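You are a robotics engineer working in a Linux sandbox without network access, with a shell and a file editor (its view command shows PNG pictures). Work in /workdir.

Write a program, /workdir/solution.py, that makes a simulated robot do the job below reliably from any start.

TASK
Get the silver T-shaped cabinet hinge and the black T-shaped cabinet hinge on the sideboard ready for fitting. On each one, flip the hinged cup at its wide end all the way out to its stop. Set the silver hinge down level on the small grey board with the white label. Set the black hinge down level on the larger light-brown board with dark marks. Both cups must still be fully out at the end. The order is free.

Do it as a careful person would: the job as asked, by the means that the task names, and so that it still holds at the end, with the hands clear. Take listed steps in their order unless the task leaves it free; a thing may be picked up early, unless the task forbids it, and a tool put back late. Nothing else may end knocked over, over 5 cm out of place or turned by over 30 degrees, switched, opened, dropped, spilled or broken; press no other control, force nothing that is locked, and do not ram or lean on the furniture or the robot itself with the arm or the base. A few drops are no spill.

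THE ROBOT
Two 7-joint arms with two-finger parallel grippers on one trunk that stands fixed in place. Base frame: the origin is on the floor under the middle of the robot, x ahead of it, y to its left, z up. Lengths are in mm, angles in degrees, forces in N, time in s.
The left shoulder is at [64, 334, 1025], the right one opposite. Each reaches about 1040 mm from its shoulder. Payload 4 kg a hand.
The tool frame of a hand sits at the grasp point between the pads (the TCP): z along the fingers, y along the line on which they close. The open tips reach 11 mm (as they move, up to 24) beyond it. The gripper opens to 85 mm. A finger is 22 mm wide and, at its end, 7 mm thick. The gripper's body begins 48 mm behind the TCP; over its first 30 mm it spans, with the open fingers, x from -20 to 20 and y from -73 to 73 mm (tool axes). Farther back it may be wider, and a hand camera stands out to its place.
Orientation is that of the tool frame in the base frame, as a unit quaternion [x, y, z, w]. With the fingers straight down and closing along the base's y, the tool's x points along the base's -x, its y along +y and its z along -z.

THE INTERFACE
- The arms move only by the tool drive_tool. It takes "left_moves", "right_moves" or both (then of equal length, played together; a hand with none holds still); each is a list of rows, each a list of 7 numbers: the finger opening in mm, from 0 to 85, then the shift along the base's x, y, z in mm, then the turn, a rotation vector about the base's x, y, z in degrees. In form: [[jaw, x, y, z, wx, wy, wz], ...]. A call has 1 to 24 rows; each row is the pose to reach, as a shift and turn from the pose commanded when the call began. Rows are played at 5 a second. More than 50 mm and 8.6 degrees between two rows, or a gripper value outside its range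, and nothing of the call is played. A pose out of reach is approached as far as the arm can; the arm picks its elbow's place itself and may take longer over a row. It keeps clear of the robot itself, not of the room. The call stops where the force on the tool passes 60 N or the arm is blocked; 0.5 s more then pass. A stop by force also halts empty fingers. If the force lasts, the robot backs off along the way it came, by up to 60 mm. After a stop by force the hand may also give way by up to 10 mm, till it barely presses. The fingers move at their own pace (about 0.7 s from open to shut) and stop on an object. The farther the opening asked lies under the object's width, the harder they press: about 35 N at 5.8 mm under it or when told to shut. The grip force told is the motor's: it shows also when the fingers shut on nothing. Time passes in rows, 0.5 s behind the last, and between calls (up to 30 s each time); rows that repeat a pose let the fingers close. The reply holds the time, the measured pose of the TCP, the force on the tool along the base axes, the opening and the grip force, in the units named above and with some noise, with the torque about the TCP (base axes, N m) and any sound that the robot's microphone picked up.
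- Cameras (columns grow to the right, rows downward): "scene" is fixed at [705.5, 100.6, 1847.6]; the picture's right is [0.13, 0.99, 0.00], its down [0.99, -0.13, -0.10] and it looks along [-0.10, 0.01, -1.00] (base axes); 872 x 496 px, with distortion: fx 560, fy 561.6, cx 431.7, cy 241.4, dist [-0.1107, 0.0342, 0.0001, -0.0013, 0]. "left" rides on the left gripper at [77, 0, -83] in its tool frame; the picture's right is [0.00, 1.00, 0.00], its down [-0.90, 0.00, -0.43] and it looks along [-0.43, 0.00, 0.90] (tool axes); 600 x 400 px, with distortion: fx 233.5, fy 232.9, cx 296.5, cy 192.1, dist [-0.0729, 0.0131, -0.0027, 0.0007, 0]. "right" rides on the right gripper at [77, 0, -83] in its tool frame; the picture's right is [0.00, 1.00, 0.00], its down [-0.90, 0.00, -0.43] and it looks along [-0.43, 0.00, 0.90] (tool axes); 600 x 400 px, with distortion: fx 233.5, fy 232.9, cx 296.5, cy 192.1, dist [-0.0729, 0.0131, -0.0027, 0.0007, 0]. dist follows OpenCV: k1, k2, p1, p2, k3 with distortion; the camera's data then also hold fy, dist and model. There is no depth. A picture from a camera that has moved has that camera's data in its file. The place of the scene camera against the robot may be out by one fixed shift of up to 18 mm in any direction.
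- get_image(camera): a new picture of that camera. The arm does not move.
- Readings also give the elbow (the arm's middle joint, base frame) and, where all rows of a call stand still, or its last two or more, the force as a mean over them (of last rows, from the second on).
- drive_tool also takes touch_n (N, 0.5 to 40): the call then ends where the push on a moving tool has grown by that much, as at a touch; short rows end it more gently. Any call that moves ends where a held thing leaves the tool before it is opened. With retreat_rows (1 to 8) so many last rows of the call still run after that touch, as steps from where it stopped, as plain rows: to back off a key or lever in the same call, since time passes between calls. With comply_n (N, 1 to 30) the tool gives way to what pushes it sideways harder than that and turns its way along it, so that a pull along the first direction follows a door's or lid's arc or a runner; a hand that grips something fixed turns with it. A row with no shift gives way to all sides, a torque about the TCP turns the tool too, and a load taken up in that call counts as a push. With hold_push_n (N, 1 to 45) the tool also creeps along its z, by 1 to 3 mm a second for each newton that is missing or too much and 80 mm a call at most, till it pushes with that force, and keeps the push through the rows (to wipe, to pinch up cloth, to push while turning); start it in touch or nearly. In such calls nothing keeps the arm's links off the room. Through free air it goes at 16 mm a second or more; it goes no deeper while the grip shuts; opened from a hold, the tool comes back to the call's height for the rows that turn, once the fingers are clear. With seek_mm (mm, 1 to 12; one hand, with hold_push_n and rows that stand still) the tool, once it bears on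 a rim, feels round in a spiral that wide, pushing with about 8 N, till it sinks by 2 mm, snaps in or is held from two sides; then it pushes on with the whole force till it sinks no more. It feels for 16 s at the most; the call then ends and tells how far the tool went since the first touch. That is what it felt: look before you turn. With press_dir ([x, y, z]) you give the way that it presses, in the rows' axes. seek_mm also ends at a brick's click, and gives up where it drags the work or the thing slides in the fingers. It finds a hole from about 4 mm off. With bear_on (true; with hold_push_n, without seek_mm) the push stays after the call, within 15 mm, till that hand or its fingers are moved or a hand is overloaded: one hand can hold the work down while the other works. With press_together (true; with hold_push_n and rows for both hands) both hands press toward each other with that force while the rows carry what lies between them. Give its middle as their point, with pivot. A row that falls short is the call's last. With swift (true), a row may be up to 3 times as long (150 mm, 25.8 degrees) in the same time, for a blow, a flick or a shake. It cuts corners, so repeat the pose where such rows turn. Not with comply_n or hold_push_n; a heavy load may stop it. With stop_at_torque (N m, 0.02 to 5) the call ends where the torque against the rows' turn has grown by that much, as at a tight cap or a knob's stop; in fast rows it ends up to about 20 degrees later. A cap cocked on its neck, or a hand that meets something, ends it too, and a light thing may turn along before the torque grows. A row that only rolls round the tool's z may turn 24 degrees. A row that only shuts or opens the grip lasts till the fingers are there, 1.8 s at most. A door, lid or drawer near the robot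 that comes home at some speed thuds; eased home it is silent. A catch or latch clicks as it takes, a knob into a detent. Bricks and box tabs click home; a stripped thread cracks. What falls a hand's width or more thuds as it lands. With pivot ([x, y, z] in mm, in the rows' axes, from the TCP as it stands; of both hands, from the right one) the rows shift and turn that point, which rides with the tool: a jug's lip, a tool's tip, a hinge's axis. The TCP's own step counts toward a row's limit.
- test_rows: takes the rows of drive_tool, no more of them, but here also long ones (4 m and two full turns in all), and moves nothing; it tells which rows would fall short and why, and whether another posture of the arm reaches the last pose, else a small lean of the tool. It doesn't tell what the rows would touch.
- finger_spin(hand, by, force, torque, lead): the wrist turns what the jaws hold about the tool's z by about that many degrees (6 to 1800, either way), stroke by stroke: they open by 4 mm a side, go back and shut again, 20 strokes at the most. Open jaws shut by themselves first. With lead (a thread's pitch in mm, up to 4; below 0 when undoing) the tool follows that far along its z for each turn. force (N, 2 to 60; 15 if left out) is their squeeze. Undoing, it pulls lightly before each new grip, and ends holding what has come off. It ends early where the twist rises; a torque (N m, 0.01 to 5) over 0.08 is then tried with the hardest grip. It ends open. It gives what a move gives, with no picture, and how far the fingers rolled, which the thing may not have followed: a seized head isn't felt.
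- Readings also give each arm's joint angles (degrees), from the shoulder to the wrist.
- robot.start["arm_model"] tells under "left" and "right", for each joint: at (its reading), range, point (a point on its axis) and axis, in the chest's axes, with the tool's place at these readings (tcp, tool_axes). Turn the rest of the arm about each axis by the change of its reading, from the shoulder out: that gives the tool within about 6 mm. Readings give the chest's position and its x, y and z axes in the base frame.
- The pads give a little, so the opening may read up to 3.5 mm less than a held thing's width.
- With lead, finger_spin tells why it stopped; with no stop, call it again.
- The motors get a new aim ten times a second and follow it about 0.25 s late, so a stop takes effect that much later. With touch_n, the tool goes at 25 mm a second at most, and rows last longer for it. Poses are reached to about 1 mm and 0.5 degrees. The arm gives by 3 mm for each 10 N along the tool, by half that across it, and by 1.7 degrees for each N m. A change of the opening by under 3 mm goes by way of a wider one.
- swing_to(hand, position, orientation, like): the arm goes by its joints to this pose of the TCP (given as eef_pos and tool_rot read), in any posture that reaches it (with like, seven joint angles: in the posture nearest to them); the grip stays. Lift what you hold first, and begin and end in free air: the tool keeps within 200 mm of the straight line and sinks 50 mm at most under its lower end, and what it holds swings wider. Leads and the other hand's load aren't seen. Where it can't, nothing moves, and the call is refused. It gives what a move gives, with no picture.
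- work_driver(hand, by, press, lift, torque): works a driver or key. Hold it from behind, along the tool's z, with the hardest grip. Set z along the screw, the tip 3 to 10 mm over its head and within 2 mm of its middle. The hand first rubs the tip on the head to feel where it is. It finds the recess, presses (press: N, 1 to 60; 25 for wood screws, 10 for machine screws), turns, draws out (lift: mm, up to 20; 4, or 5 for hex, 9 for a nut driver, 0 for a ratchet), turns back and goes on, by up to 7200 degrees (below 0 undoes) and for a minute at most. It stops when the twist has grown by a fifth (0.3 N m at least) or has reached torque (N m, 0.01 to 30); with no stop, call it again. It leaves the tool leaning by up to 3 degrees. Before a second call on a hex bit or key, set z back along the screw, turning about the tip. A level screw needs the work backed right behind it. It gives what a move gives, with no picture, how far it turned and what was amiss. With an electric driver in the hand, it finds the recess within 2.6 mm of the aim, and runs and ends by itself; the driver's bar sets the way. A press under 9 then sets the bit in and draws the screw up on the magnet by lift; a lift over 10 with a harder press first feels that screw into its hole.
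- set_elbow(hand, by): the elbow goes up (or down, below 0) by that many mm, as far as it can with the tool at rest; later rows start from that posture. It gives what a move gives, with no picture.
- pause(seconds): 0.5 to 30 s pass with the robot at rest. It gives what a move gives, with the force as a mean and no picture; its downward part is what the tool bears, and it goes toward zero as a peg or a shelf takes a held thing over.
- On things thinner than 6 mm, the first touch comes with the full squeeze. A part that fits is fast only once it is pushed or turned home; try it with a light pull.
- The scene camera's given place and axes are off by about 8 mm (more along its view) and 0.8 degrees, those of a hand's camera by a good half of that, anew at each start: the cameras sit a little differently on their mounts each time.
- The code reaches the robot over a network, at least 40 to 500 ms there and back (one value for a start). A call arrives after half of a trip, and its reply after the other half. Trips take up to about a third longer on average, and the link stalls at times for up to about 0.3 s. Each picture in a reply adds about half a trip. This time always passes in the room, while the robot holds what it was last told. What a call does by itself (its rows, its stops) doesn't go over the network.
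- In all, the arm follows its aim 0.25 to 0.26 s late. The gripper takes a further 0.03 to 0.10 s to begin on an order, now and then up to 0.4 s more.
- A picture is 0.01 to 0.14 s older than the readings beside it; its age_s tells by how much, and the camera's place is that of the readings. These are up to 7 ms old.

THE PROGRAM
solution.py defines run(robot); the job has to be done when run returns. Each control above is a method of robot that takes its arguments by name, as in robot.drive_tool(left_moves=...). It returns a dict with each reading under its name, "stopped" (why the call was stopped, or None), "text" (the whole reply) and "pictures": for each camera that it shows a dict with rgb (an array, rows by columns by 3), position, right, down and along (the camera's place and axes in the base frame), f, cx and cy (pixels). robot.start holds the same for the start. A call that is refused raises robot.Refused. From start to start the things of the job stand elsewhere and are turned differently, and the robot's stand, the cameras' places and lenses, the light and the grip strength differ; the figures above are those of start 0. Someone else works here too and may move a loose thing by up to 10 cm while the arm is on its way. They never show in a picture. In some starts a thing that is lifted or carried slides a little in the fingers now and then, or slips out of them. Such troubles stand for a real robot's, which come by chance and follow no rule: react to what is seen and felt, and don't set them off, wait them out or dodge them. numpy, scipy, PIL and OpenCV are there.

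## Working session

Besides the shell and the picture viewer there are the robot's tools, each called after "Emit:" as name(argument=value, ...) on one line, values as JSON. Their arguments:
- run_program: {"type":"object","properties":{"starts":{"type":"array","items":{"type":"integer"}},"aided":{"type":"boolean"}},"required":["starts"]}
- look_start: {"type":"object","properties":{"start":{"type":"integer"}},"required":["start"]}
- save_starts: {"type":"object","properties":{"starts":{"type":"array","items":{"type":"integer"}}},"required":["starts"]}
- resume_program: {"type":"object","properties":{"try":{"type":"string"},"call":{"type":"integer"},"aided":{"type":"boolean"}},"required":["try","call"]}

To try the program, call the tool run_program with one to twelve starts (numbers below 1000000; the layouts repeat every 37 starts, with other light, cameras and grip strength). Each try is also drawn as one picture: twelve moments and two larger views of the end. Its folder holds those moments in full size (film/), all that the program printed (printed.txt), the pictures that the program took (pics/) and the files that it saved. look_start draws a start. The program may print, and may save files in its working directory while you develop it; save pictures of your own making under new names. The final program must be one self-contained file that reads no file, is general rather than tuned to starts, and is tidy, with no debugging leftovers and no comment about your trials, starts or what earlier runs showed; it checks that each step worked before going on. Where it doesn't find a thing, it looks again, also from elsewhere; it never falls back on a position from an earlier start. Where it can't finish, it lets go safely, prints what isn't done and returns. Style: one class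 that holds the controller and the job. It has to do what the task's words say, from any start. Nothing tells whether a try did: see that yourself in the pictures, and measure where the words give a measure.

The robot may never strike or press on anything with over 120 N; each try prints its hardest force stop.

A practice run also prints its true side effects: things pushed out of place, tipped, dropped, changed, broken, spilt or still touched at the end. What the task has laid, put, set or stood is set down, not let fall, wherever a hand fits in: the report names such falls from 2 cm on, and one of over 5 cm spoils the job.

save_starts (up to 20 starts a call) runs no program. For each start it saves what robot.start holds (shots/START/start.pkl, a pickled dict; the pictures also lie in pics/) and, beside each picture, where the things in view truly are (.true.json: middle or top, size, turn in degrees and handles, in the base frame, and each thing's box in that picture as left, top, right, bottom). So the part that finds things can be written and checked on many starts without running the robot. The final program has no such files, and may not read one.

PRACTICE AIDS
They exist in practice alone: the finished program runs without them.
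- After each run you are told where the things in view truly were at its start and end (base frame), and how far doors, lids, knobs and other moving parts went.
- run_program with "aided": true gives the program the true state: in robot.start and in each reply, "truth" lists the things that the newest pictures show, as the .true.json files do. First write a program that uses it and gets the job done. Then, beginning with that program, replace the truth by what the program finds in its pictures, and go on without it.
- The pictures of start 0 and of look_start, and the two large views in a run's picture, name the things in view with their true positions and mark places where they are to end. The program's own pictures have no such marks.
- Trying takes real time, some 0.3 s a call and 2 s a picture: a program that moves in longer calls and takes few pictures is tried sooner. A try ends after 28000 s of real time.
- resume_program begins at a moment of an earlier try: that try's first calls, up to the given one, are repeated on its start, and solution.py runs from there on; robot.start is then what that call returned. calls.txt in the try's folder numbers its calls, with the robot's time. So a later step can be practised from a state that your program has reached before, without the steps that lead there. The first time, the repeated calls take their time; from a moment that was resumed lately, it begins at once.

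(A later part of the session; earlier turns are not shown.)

Emit:
run_program(starts=[371,372,373,376,377,378,379,381,382,384,385,387])

```text
start 371: the program ran to its end; ended at 479 s after 221 calls; force stops 0; side effects: none; picture: runs/033_start371/film.png
truly, at the start (base frame, mm): cup hinge cup middle [487.0, 149.0, 927.0], turned to -0.0 degrees (shut 0.0, open 100.0); cup hinge middle [451.0, 111.0, 927.0], turned -134.0 degrees; board coupon middle [601.0, -165.0, 929.0], turned -5.0 degrees; cup hinge cup middle [455.0, -107.0, 927.0], turned to -0.0 degrees (shut 0.0, open 100.0); cup hinge middle [465.0, -159.0, 927.0], turned -79.0 degrees; rough beech front middle [847.0, -190.0, 930.0], turned 8.0 degrees
truly, at the end (base frame, mm): cup hinge cup middle [638.0, -168.0, 962.0], turned to 100.0 degrees (shut 0.0, open 100.0); cup hinge middle [588.0, -164.0, 945.0], turned 175.0 degrees; board coupon middle [601.0, -165.0, 929.0], turned -5.0 degrees; cup hinge cup middle [879.0, -172.0, 964.0], turned to 100.0 degrees (shut 0.0, open 100.0); cup hinge middle [835.0, -195.0, 947.0], turned -152.0 degrees; rough beech front middle [847.0, -190.0, 930.0], turned 8.0 degrees
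truly, parts that move: cup hinge cup turns from 0 (shut) to 100 (open) degrees: -0 at the start, -0 to -0 on the way, -0 at the end; cup hinge cup turns from 0 (shut) to 100 (open) degrees: -0 at the start, -0 to -0 on the way, -0 at the end; left case latch turns from 0 (shut) to 100 (open) degrees: 100 at the start, 100 to 100 on the way, 100 at the end; cup hinge cup turns from 0 (shut) to 100 (open) degrees: -0 at the start, -0 to -0 on the way, -0 at the end; cup hinge cup turns from 0 (shut) to 100 (open) degrees: 0 at the start, 0 to 0 on the way, 0 at the end; cup hinge cup turns from 0 (shut) to 100 (open) degrees: 35.6 at the start, 35.6 to 35.6 on the way, 35.6 at the end; cup hinge cup turns from 0 (shut) to 100 (open) degrees: 35.6 at the start, 35.6 to 35.6 on the way, 35.6 at the end; cup hinge cup turns from 0 (shut) to 100 (open) degrees: 35.6 at the start, 35.6 to 73.9 on the way, 73.9 at the end
The left hand missed its grip.
The silver hinge slipped out of the fingers.

start 372: the program ran to its end; ended at 269 s after 148 calls; force stops 0; side effects: none; picture: runs/033_start372/film.png
truly, at the start (base frame, mm): cup hinge cup middle [587.0, 340.0, 927.0], turned to -0.0 degrees (shut 0.0, open 100.0); cup hinge middle [633.0, 314.0, 927.0], turned -30.0 degrees; board coupon middle [580.0, -54.0, 929.0], turned 60.0 degrees; cup hinge cup middle [671.0, 74.0, 927.0], turned to -0.0 degrees (shut 0.0, open 100.0); cup hinge middle [625.0, 48.0, 927.0], turned -150.0 degrees; rough beech front middle [710.0, 192.0, 930.0], turned -3.0 degrees
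truly, at the end (base frame, mm): cup hinge cup middle [572.0, -19.0, 962.0], turned to 100.0 degrees (shut 0.0, open 100.0); cup hinge middle [581.0, -68.0, 945.0], turned -80.0 degrees; board coupon middle [580.0, -54.0, 929.0], turned 60.0 degrees; cup hinge cup middle [745.0, 178.0, 964.0], turned to 100.0 degrees (shut 0.0, open 100.0); cup hinge middle [700.0, 198.0, 947.0], turned 157.0 degrees; rough beech front middle [710.0, 192.0, 930.0], turned -3.0 degrees
truly, parts that move: cup hinge cup turns from 0 (shut) to 100 (open) degrees: -0 at the start, -0 to -0 on the way, -0 at the end; cup hinge cup turns from 0 (shut) to 100 (open) degrees: -0 at the start, -0 to -0 on the way, -0 at the end; left case latch turns from 0 (shut) to 100 (open) degrees: 100 at the start, 100 to 100 on the way, 100 at the end; cup hinge cup turns from 0 (shut) to 100 (open) degrees: 0 at the start, 0 to 0 on the way, 0 at the end; cup hinge cup turns from 0 (shut) to 100 (open) degrees: 37.2 at the start, 37.2 to 37.2 on the way, 37.2 at the end; cup hinge cup turns from 0 (shut) to 100 (open) degrees: 73.9 at the start, 73.9 to 73.9 on the way, 73.9 at the end; cup hinge cup turns from 0 (shut) to 100 (open) degrees: 74 at the start, 74 to 74 on the way, 74 at the end; cup hinge cup turns from 0 (shut) to 100 (open) degrees: 74 at the start, 74 to 74 on the way, 74 at the end

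start 373: the program ran to its end; ended at 291 s after 151 calls; force stops 0; side effects: none; picture: runs/033_start373/film.png
truly, at the start (base frame, mm): cup hinge cup middle [788.0, 263.0, 927.0], turned to -0.0 degrees (shut 0.0, open 100.0); cup hinge middle [820.0, 222.0, 927.0], turned -52.0 degrees; board coupon middle [678.0, -210.0, 929.0], turned 105.0 degrees; cup hinge cup middle [636.0, 79.0, 927.0], turned to -0.0 degrees (shut 0.0, open 100.0); cup hinge middle [640.0, 26.0, 927.0], turned -86.0 degrees; rough beech front middle [912.0, -155.0, 930.0], turned -22.0 degrees
truly, at the end (base frame, mm): cup hinge cup middle [682.0, -175.0, 962.0], turned to 100.0 degrees (shut 0.0, open 100.0); cup hinge middle [678.0, -224.0, 945.0], turned -95.0 degrees; board coupon middle [678.0, -210.0, 929.0], turned 105.0 degrees; cup hinge cup middle [947.0, -144.0, 964.0], turned to 100.0 degrees (shut 0.0, open 100.0); cup hinge middle [900.0, -159.0, 947.0], turned -162.0 degrees; rough beech front middle [912.0, -155.0, 930.0], turned -22.0 degrees
truly, parts that move: cup hinge cup turns from 0 (shut) to 100 (open) degrees: -0 at the start, -0 to -0 on the way, -0 at the end; cup hinge cup turns from 0 (shut) to 100 (open) degrees: -0 at the start, -0 to -0 on the way, -0 at the end; left case latch turns from 0 (shut) to 100 (open) degrees: 100 at the start, 100 to 100 on the way, 100 at the end; cup hinge cup turns from 0 (shut) to 100 (open) degrees: -0 at the start, -0 to -0 on the way, -0 at the end; cup hinge cup turns from 0 (shut) to 100 (open) degrees: -0 at the start, -0 to -0 on the way, -0 at the end; cup hinge cup turns from 0 (shut) to 100 (open) degrees: -0 at the start, -0 to -0 on the way, -0 at the end; cup hinge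 cup turns from 0 (shut) to 100 (open) degrees: 0.1 at the start, 0.1 to 73.7 on the way, 73.7 at the end; cup hinge cup turns from 0 (shut) to 100 (open) degrees: 0.1 at the start, 0.1 to 0.1 on the way, 0.1 at the end

start 376: the program ran to its end; ended at 348 s after 147 calls; force stops 0; side effects: none; picture: runs/033_start376/film.png
truly, at the start (base frame, mm): cup hinge cup middle [660.0, -64.0, 927.0], turned to -0.0 degrees (shut 0.0, open 100.0); cup hinge middle [612.0, -88.0, 927.0], turned -154.0 degrees; board coupon middle [558.0, -263.0, 929.0], turned -7.0 degrees; cup hinge cup middle [838.0, -332.0, 927.0], turned to -0.0 degrees (shut 0.0, open 100.0); cup hinge middle [797.0, -365.0, 927.0], turned -142.0 degrees; rough beech front middle [836.0, -123.0, 930.0], turned 98.0 degrees; left case latch middle [587.0, -497.0, 934.0], turned to 100.0 degrees (shut 0.0, open 100.0)
truly, at the end (base frame, mm): cup hinge cup middle [596.0, -268.0, 962.0], turned to 100.0 degrees (shut 0.0, open 100.0); cup hinge middle [547.0, -262.0, 945.0], turned 173.0 degrees; board coupon middle [558.0, -263.0, 929.0], turned -7.0 degrees; cup hinge cup middle [870.0, -112.0, 964.0], turned to 100.0 degrees (shut 0.0, open 100.0); cup hinge middle [824.0, -128.0, 947.0], turned -162.0 degrees; rough beech front middle [836.0, -123.0, 930.0], turned 98.0 degrees
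truly, parts that move: cup hinge cup turns from 0 (shut) to 100 (open) degrees: -0 at the start, -0 to -0 on the way, -0 at the end; cup hinge cup turns from 0 (shut) to 100 (open) degrees: -0 at the start, -0 to -0 on the way, -0 at the end; left case latch turns from 0 (shut) to 100 (open) degrees: 100 at the start, 100 to 100 on the way, 100 at the end; right case latch turns from 0 (shut) to 100 (open) degrees: 100 at the start, 100 to 100 on the way, 100 at the end; tool case lid turns from 180 (shut) to 0 (open) degrees: -0 at the start, -0 to -0 on the way, -0 at the end; cup hinge cup turns from 0 (shut) to 100 (open) degrees: -0 at the start, -0 to -0 on the way, -0 at the end; cup hinge cup turns from 0 (shut) to 100 (open) degrees: 34.7 at the start, 34.7 to 34.7 on the way, 34.7 at the end; cup hinge cup turns from 0 (shut) to 100 (open) degrees: 34.7 at the start, 34.7 to 34.7 on the way, 34.7 at the end

start 377: the program ran to its end; ended at 503 s after 211 calls; force stops 0; side effects: none; picture: runs/033_start377/film.png
truly, at the start (base frame, mm): cup hinge cup middle [615.0, 246.0, 927.0], turned to -0.0 degrees (shut 0.0, open 100.0); cup hinge middle [576.0, 210.0, 927.0], turned -138.0 degrees; board coupon middle [487.0, 186.0, 929.0], turned -85.0 degrees; cup hinge cup middle [755.0, 161.0, 927.0], turned to -0.0 degrees (shut 0.0, open 100.0); cup hinge middle [791.0, 122.0, 927.0], turned -47.0 degrees; rough beech front middle [789.0, -118.0, 930.0], turned -124.0 degrees
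truly, at the end (base frame, mm): cup hinge cup middle [486.0, 219.0, 962.0], turned to 100.0 degrees (shut 0.0, open 100.0); cup hinge middle [490.0, 170.0, 945.0], turned -85.0 degrees; board coupon middle [487.0, 186.0, 929.0], turned -85.0 degrees; cup hinge cup middle [820.0, -95.0, 964.0], turned to 100.0 degrees (shut 0.0, open 100.0); cup hinge middle [780.0, -124.0, 947.0], turned -144.0 degrees; rough beech front middle [789.0, -118.0, 930.0], turned -124.0 degrees
truly, parts that move: cup hinge cup turns from 0 (shut) to 100 (open) degrees: -0 at the start, -0 to -0 on the way, -0 at the end; cup hinge cup turns from 0 (shut) to 100 (open) degrees: -0 at the start, -0 to -0 on the way, -0 at the end; cup hinge cup turns from 0 (shut) to 100 (open) degrees: -0 at the start, -0 to -0 on the way, -0 at the end; cup hinge cup turns from 0 (shut) to 100 (open) degrees: 36 at the start, 36 to 36 on the way, 36 at the end; cup hinge cup turns from 0 (shut) to 100 (open) degrees: 36.1 at the start, 36.1 to 36.1 on the way, 36.1 at the end; cup hinge cup turns from 0 (shut) to 100 (open) degrees: 73.9 at the start, 73.9 to 73.9 on the way, 73.9 at the end; cup hinge cup turns from 0 (shut) to 100 (open) degrees: 73.9 at the start, 73.9 to 73.9 on the way, 73.9 at the end; cup hinge cup turns from 0 (shut) to 100 (open) degrees: 100 at the start, 100 to 100 on the way, 100 at the end
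The silver hinge slipped out of the fingers.
The black hinge slipped out of the fingers.

start 378: the program ran to its end; ended at 341 s after 132 calls; force stops 0; side effects: none; picture: runs/033_start378/film.png
truly, at the start (base frame, mm): cup hinge cup middle [553.0, 191.0, 927.0], turned to -0.0 degrees (shut 0.0, open 100.0); cup hinge middle [601.0, 169.0, 927.0], turned -25.0 degrees; board coupon middle [794.0, -147.0, 929.0], turned 125.0 degrees; cup hinge cup middle [668.0, -60.0, 927.0], turned to -0.0 degrees (shut 0.0, open 100.0); cup hinge middle [643.0, -107.0, 927.0], turned -118.0 degrees; rough beech front middle [882.0, 42.0, 930.0], turned 87.0 degrees
truly, at the end (base frame, mm): cup hinge cup middle [774.0, -117.0, 962.0], turned to 99.9 degrees (shut 0.0, open 100.0); cup hinge middle [802.0, -157.0, 945.0], turned -55.0 degrees; board coupon middle [794.0, -147.0, 929.0], turned 125.0 degrees; cup hinge cup middle [915.0, 55.0, 964.0], turned to 100.0 degrees (shut 0.0, open 100.0); cup hinge middle [870.0, 34.0, 947.0], turned -154.0 degrees; rough beech front middle [882.0, 42.0, 930.0], turned 87.0 degrees
truly, parts that move: cup hinge cup turns from 0 (shut) to 100 (open) degrees: -0 at the start, -0 to -0 on the way, -0 at the end; cup hinge cup turns from 0 (shut) to 100 (open) degrees: -0 at the start, -0 to -0 on the way, 0 at the end; left case latch turns from 0 (shut) to 100 (open) degrees: 100 at the start, 100 to 100 on the way, 100 at the end; cup hinge cup turns from 0 (shut) to 100 (open) degrees: 37.1 at the start, 37.1 to 37.1 on the way, 37.1 at the end; cup hinge cup turns from 0 (shut) to 100 (open) degrees: 37.1 at the start, 37.1 to 37.1 on the way, 37.1 at the end; cup hinge cup turns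 from 0 (shut) to 100 (open) degrees: 73.4 at the start, 73.4 to 73.4 on the way, 73.4 at the end; cup hinge cup turns from 0 (shut) to 100 (open) degrees: 73.5 at the start, 73.5 to 73.5 on the way, 73.5 at the end; cup hinge cup turns from 0 (shut) to 100 (open) degrees: 73.5 at the start, 73.5 to 73.5 on the way, 73.5 at the end

start 379: the program ran to its end; ended at 337 s after 160 calls; force stops 0; side effects: none; picture: runs/033_start379/film.png
truly, at the start (base frame, mm): cup hinge cup middle [481.0, 254.0, 927.0], turned to -0.0 degrees (shut 0.0, open 100.0); cup hinge middle [485.0, 201.0, 927.0], turned -85.0 degrees; board coupon middle [530.0, -25.0, 929.0], turned -124.0 degrees; cup hinge cup middle [632.0, 37.0, 927.0], turned to -0.0 degrees (shut 0.0, open 100.0); cup hinge middle [629.0, -16.0, 927.0], turned -93.0 degrees; rough beech front middle [792.0, 117.0, 930.0], turned 38.0 degrees
truly, at the end (base frame, mm): cup hinge cup middle [553.0, 7.0, 962.0], turned to 100.0 degrees (shut 0.0, open 100.0); cup hinge middle [526.0, -34.0, 945.0], turned -124.0 degrees; board coupon middle [530.0, -25.0, 929.0], turned -124.0 degrees; cup hinge cup middle [825.0, 103.0, 964.0], turned to 100.0 degrees (shut 0.0, open 100.0); cup hinge middle [779.0, 121.0, 947.0], turned 158.0 degrees; rough beech front middle [792.0, 117.0, 930.0], turned 38.0 degrees
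truly, parts that move: cup hinge cup turns from 0 (shut) to 100 (open) degrees: -0 at the start, -0 to 100 on the way, 100 at the end; cup hinge cup turns from 0 (shut) to 100 (open) degrees: -0 at the start, -0 to -0 on the way, -0 at the end; cup hinge cup turns from 0 (shut) to 100 (open) degrees: 34.6 at the start, 34.6 to 34.6 on the way, 34.6 at the end; cup hinge cup turns from 0 (shut) to 100 (open) degrees: 34.5 at the start, 34.5 to 34.5 on the way, 34.5 at the end; cup hinge cup turns from 0 (shut) to 100 (open) degrees: 34.5 at the start, 34.5 to 34.5 on the way, 34.5 at the end; cup hinge cup turns from 0 (shut) to 100 (open) degrees: 71.3 at the start, 71.3 to 71.3 on the way, 71.3 at the end; cup hinge cup turns from 0 (shut) to 100 (open) degrees: 71.3 at the start, 71.3 to 71.3 on the way, 71.3 at the end; cup hinge cup turns from 0 (shut) to 100 (open) degrees: 100 at the start, 100 to 100 on the way, 100 at the end

start 381: the program ran to its end; ended at 267 s after 131 calls; force stops 0; side effects: none; picture: runs/033_start381/film.png
truly, at the start (base frame, mm): cup hinge cup middle [480.0, 334.0, 927.0], turned to -0.0 degrees (shut 0.0, open 100.0); cup hinge middle [471.0, 281.0, 927.0], turned -99.0 degrees; board coupon middle [753.0, 27.0, 929.0], turned -59.0 degrees; cup hinge cup middle [519.0, 182.0, 927.0], turned to -0.0 degrees (shut 0.0, open 100.0); cup hinge middle [531.0, 131.0, 927.0], turned -76.0 degrees; rough beech front middle [693.0, 212.0, 930.0], turned -9.0 degrees
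truly, at the end (base frame, mm): cup hinge cup middle [770.0, -5.0, 962.0], turned to 100.0 degrees (shut 0.0, open 100.0); cup hinge middle [745.0, 37.0, 945.0], turned 121.0 degrees; board coupon middle [753.0, 27.0, 929.0], turned -59.0 degrees; cup hinge cup middle [670.0, 239.0, 964.0], turned to 100.0 degrees (shut 0.0, open 100.0); cup hinge middle [703.0, 202.0, 947.0], turned -49.0 degrees; rough beech front middle [693.0, 212.0, 930.0], turned -9.0 degrees
truly, parts that move: cup hinge cup turns from 0 (shut) to 100 (open) degrees: -0 at the start, -0 to -0 on the way, -0 at the end; cup hinge cup turns from 0 (shut) to 100 (open) degrees: -0 at the start, -0 to -0 on the way, 0 at the end; cup hinge cup turns from 0 (shut) to 100 (open) degrees: 0 at the start, 0 to 0 on the way, 0 at the end; cup hinge cup turns from 0 (shut) to 100 (open) degrees: 36.2 at the start, 36.2 to 36.2 on the way, 36.2 at the end; cup hinge cup turns from 0 (shut) to 100 (open) degrees: 36.2 at the start, 36.2 to 36.2 on the way, 36.2 at the end; cup hinge cup turns from 0 (shut) to 100 (open) degrees: 36.2 at the start, 36.2 to 36.2 on the way, 36.2 at the end; cup hinge cup turns from 0 (shut) to 100 (open) degrees: 72.5 at the start, 72.5 to 72.5 on the way, 72.5 at the end; cup hinge cup turns from 0 (shut) to 100 (open) degrees: 72.5 at the start, 72.5 to 72.5 on the way, 72.5 at the end

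start 382: the program ran to its end; ended at 644 s after 294 calls; force stops 0; side effects: none; picture: runs/033_start382/film.png
truly, at the start (base frame, mm): cup hinge cup middle [536.0, 102.0, 927.0], turned to -0.0 degrees (shut 0.0, open 100.0); cup hinge middle [565.0, 57.0, 927.0], turned -58.0 degrees; board coupon middle [717.0, -83.0, 929.0], turned -58.0 degrees; cup hinge cup middle [440.0, 24.0, 927.0], turned to -0.0 degrees (shut 0.0, open 100.0); cup hinge middle [473.0, -17.0, 927.0], turned -51.0 degrees; rough beech front middle [888.0, -112.0, 930.0], turned -72.0 degrees; left case latch middle [587.0, -397.0, 934.0], turned to 100.0 degrees (shut 0.0, open 100.0); hex socket middle [760.0, -380.0, 936.0], turned -90.0 degrees
truly, at the end (base frame, mm): cup hinge cup middle [749.0, -95.0, 962.0], turned to 100.0 degrees (shut 0.0, open 100.0); cup hinge middle [702.0, -79.0, 945.0], turned 162.0 degrees; board coupon middle [717.0, -83.0, 929.0], turned -58.0 degrees; cup hinge cup middle [925.0, -107.0, 964.0], turned to 100.0 degrees (shut 0.0, open 100.0); cup hinge middle [876.0, -114.0, 947.0], turned -172.0 degrees; rough beech front middle [888.0, -112.0, 930.0], turned -72.0 degrees
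truly, parts that move: cup hinge cup turns from 0 (shut) to 100 (open) degrees: -0 at the start, -0 to -0 on the way, -0 at the end; cup hinge cup turns from 0 (shut) to 100 (open) degrees: -0 at the start, -0 to -0 on the way, -0 at the end; left case latch turns from 0 (shut) to 100 (open) degrees: 100 at the start, 100 to 100 on the way, 100 at the end; tool case lid turns from 180 (shut) to 0 (open) degrees: -0 at the start, -0 to -0 on the way, -0 at the end; cup hinge cup turns from 0 (shut) to 100 (open) degrees: -0 at the start, -0 to -0 on the way, -0 at the end; cup hinge cup turns from 0 (shut) to 100 (open) degrees: 27 at the start, 27 to 27 on the way, 27 at the end; cup hinge cup turns from 0 (shut) to 100 (open) degrees: 27 at the start, 27 to 27 on the way, 27 at the end; cup hinge cup turns from 0 (shut) to 100 (open) degrees: 63.4 at the start, 63.4 to 63.5 on the way, 63.5 at the end
The silver hinge slipped out of the fingers.
The left hand missed its grip.
The black hinge slipped out of the fingers.
The black hinge slipped out of the fingers.
The right hand missed its grip.

start 384: the program ran to its end; ended at 380 s after 172 calls; force stops 0; side effects: none; picture: runs/033_start384/film.png
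truly, at the start (base frame, mm): cup hinge cup middle [481.0, 123.0, 927.0], turned to -0.0 degrees (shut 0.0, open 100.0); cup hinge middle [529.0, 102.0, 927.0], turned -24.0 degrees; board coupon middle [528.0, -110.0, 929.0], turned 146.0 degrees; cup hinge cup middle [741.0, -181.0, 927.0], turned to -0.0 degrees (shut 0.0, open 100.0); cup hinge middle [699.0, -213.0, 927.0], turned -142.0 degrees; rough beech front middle [793.0, 145.0, 930.0], turned -74.0 degrees
truly, at the end (base frame, mm): cup hinge cup middle [496.0, -89.0, 962.0], turned to 100.0 degrees (shut 0.0, open 100.0); cup hinge middle [538.0, -116.0, 945.0], turned -33.0 degrees; board coupon middle [528.0, -110.0, 929.0], turned 146.0 degrees; cup hinge cup middle [828.0, 162.0, 964.0], turned to 100.0 degrees (shut 0.0, open 100.0); cup hinge middle [783.0, 140.0, 947.0], turned -154.0 degrees; rough beech front middle [793.0, 145.0, 930.0], turned -74.0 degrees
truly, parts that move: cup hinge cup turns from 0 (shut) to 100 (open) degrees: -0 at the start, -0 to 100 on the way, 100 at the end; cup hinge cup turns from 0 (shut) to 100 (open) degrees: -0 at the start, -0 to -0 on the way, 0 at the end; left case latch turns from 0 (shut) to 100 (open) degrees: 100 at the start, 100 to 100 on the way, 100 at the end; cup hinge cup turns from 0 (shut) to 100 (open) degrees: -0 at the start, -0 to -0 on the way, -0 at the end; cup hinge cup turns from 0 (shut) to 100 (open) degrees: 36.6 at the start, 36.6 to 36.6 on the way, 36.6 at the end; cup hinge cup turns from 0 (shut) to 100 (open) degrees: 36.6 at the start, 36.6 to 36.6 on the way, 36.6 at the end; cup hinge cup turns from 0 (shut) to 100 (open) degrees: 73.8 at the start, 73.8 to 73.8 on the way, 73.8 at the end; cup hinge cup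 turns from 0 (shut) to 100 (open) degrees: 100 at the start, 100 to 100 on the way, 100 at the end
The silver hinge slipped out of the fingers.

start 385: the program ran to its end; ended at 392 s after 191 calls; force stops 0; side effects: none; picture: runs/033_start385/film.png
truly, at the start (base frame, mm): cup hinge cup middle [484.0, 207.0, 927.0], turned to -0.0 degrees (shut 0.0, open 100.0); cup hinge middle [475.0, 155.0, 927.0], turned -100.0 degrees; board coupon middle [588.0, 218.0, 929.0], turned 137.0 degrees; cup hinge cup middle [485.0, -170.0, 927.0], turned to -0.0 degrees (shut 0.0, open 100.0); cup hinge middle [535.0, -187.0, 927.0], turned -18.0 degrees; rough beech front middle [659.0, 30.0, 930.0], turned -166.0 degrees
truly, at the end (base frame, mm): cup hinge cup middle [616.0, 193.0, 962.0], turned to 100.0 degrees (shut 0.0, open 100.0); cup hinge middle [579.0, 227.0, 945.0], turned 137.0 degrees; board coupon middle [588.0, 218.0, 929.0], turned 137.0 degrees; cup hinge cup middle [625.0, 34.0, 964.0], turned to 100.0 degrees (shut 0.0, open 100.0); cup hinge middle [674.0, 29.0, 947.0], turned -6.0 degrees; rough beech front middle [659.0, 30.0, 930.0], turned -166.0 degrees
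truly, parts that move: cup hinge cup turns from 0 (shut) to 100 (open) degrees: -0 at the start, -0 to -0 on the way, -0 at the end; cup hinge cup turns from 0 (shut) to 100 (open) degrees: -0 at the start, -0 to -0 on the way, -0 at the end; left case latch turns from 0 (shut) to 100 (open) degrees: 100 at the start, 100 to 100 on the way, 100 at the end; cup hinge cup turns from 0 (shut) to 100 (open) degrees: -0 at the start, -0 to -0 on the way, -0 at the end; cup hinge cup turns from 0 (shut) to 100 (open) degrees: -0 at the start, -0 to -0 on the way, -0 at the end; cup hinge cup turns from 0 (shut) to 100 (open) degrees: -0 at the start, -0 to -0 on the way, -0 at the end; cup hinge cup turns from 0 (shut) to 100 (open) degrees: 0 at the start, 0 to 0 on the way, 0 at the end; cup hinge cup turns from 0 (shut) to 100 (open) degrees: 0 at the start, 0 to 0.3 on the way, 0.3 at the end
The silver hinge slipped out of the fingers.

start 387: the program ran to its end; ended at 351 s after 164 calls; force stops 0; side effects: none; picture: runs/033_start387/film.png
truly, at the start (base frame, mm): cup hinge cup middle [623.0, 111.0, 927.0], turned to -0.0 degrees (shut 0.0, open 100.0); cup hinge middle [652.0, 68.0, 927.0], turned -56.0 degrees; board coupon middle [607.0, -186.0, 929.0], turned 87.0 degrees; cup hinge cup middle [654.0, -259.0, 927.0], turned to -0.0 degrees (shut 0.0, open 100.0); cup hinge middle [644.0, -311.0, 927.0], turned -101.0 degrees; rough beech front middle [779.0, -107.0, 930.0], turned -118.0 degrees
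truly, at the end (base frame, mm): cup hinge cup middle [584.0, -155.0, 962.0], turned to 100.0 degrees (shut 0.0, open 100.0); cup hinge middle [613.0, -195.0, 945.0], turned -54.0 degrees; board coupon middle [607.0, -186.0, 929.0], turned 87.0 degrees; cup hinge cup middle [806.0, -84.0, 964.0], turned to 100.0 degrees (shut 0.0, open 100.0); cup hinge middle [769.0, -117.0, 947.0], turned -138.0 degrees; rough beech front middle [779.0, -107.0, 930.0], turned -118.0 degrees
truly, parts that move: cup hinge cup turns from 0 (shut) to 100 (open) degrees: -0 at the start, -0 to -0 on the way, -0 at the end; cup hinge cup turns from 0 (shut) to 100 (open) degrees: -0 at the start, -0 to -0 on the way, -0 at the end; left case latch turns from 0 (shut) to 100 (open) degrees: 100 at the start, 100 to 100 on the way, 100 at the end; cup hinge cup turns from 0 (shut) to 100 (open) degrees: -0 at the start, -0 to -0 on the way, -0 at the end; cup hinge cup turns from 0 (shut) to 100 (open) degrees: 35.4 at the start, 35.4 to 35.4 on the way, 35.4 at the end; cup hinge cup turns from 0 (shut) to 100 (open) degrees: 35.4 at the start, 35.4 to 35.4 on the way, 35.4 at the end; cup hinge cup turns from 0 (shut) to 100 (open) degrees: 35.5 at the start, 35.5 to 35.6 on the way, 35.6 at the end; cup hinge cup turns from 0 (shut) to 100 (open) degrees: 72.7 at the start, 72.7 to 72.7 on the way, 72.7 at the end
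```

```bash
cd /workdir; python3 - <<'EOF'
import glob, cv2, numpy as np
tiles=[]
for d in sorted(glob.glob('runs/032_*')+glob.glob('runs/033_*')):
    ps=sorted(p for p in glob.glob(d+'/pics/*.png') if 'scene' not in p)[-2:]
    for p in ps:
        im=cv2.imread(p)[55:245,195:405]
        im=cv2.resize(im,None,fx=1.1,fy=1.1,interpolation=cv2.INTER_CUBIC)
        cv2.putText(im,d.split('_')[-1],(3,16),cv2.FONT_HERSHEY_SIMPLEX,0.55,(0,0,255),2)
        tiles.append(im)
cv2.imwrite('/tmp/ends.png',np.vstack([np.hstack(tiles[i:i+8]) for i in range(0,len(tiles),8)]))
EOF
echo slips $(cat runs/03[23]_*/printed.txt | grep -c slipped) in $(grep -l slipped runs/03[23]_*/printed.txt | wc -l); echo missed $(cat runs/03[23]_*/printed.txt | grep -c missed) in $(grep -l missed runs/03[23]_*/printed.txt | wc -l); cat runs/03[23]_*/printed.txt | grep -v "slipped\|missed"; cmp solution.py runs/033_start387/solution.py && echo same; awk 'length>100' solution.py | wc -l; grep -n "^class \|^import\|^from\|open(" solution.py
```

```text
slips 9 in 6
missed 4 in 3
same
0
14:from functools import cache
15:from itertools import product
16:from types import SimpleNamespace
18:import cv2
19:import numpy as np
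20:from scipy.optimize import least_squares, linprog
21:from scipy.spatial.transform import Rotation
341:class HingeJob:
```

View /tmp/ends.png

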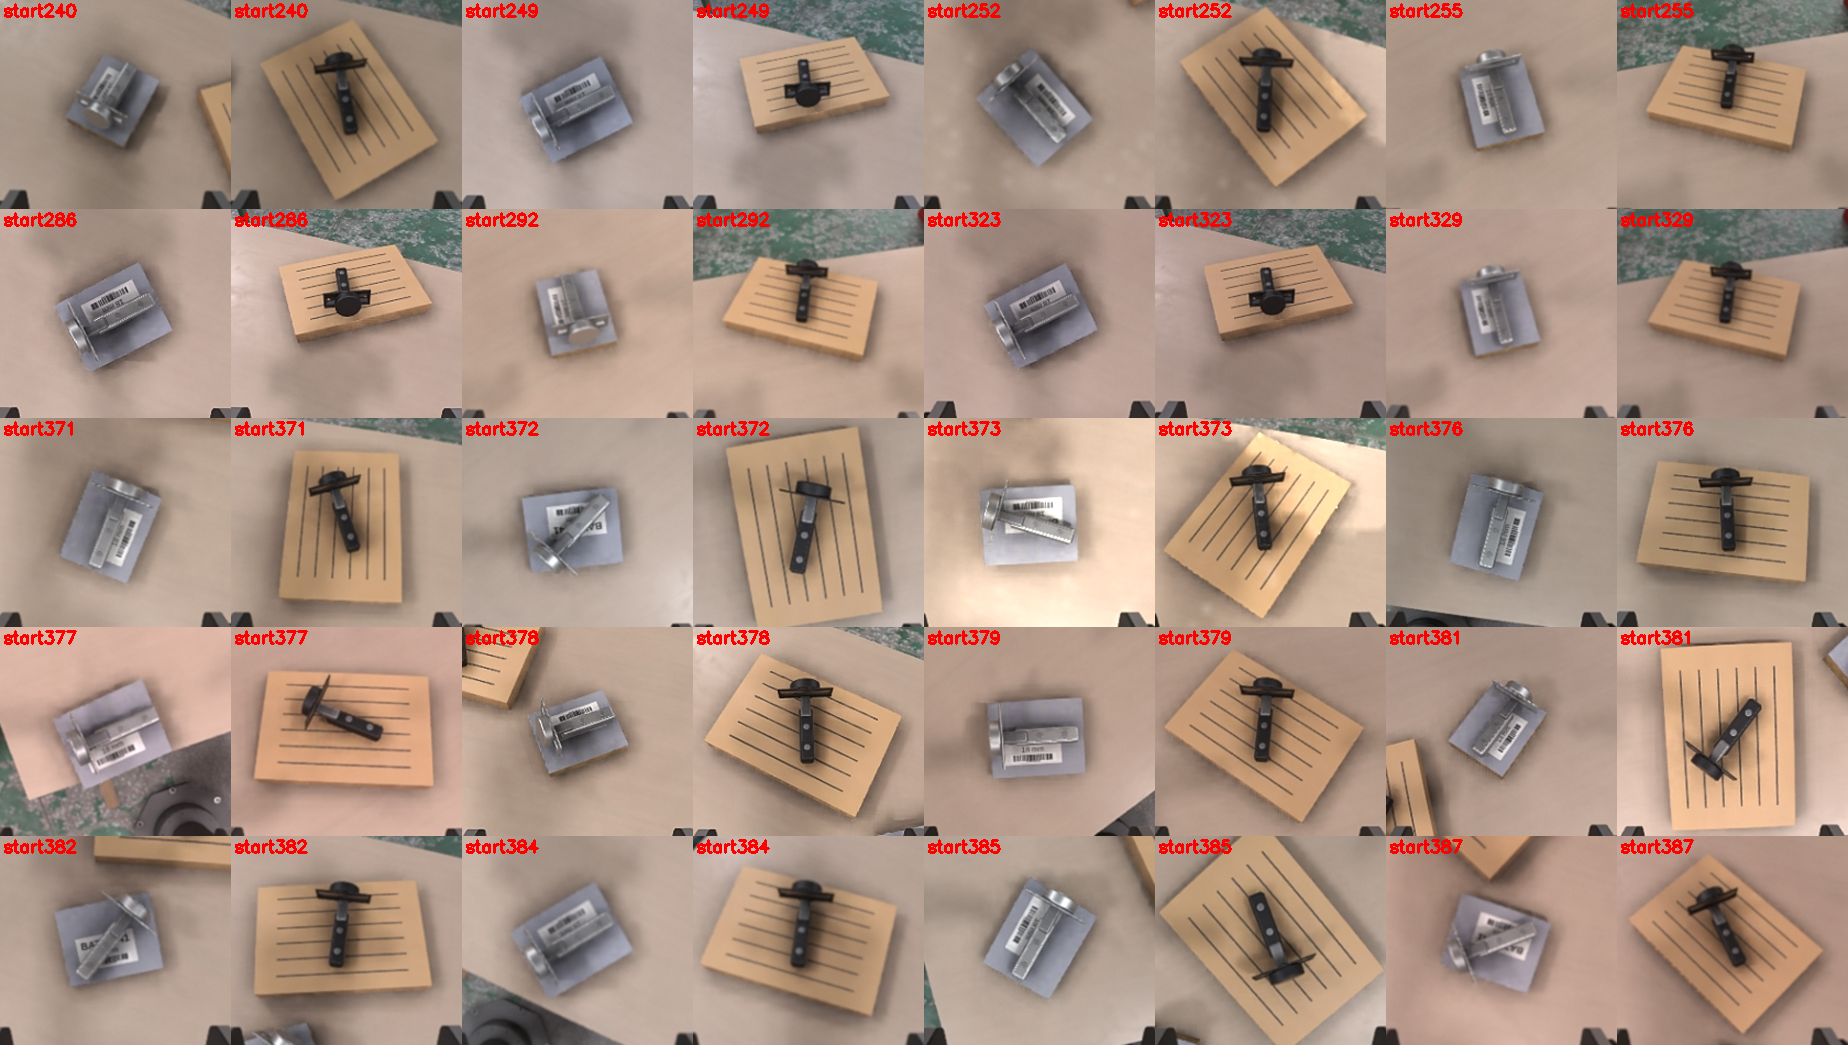

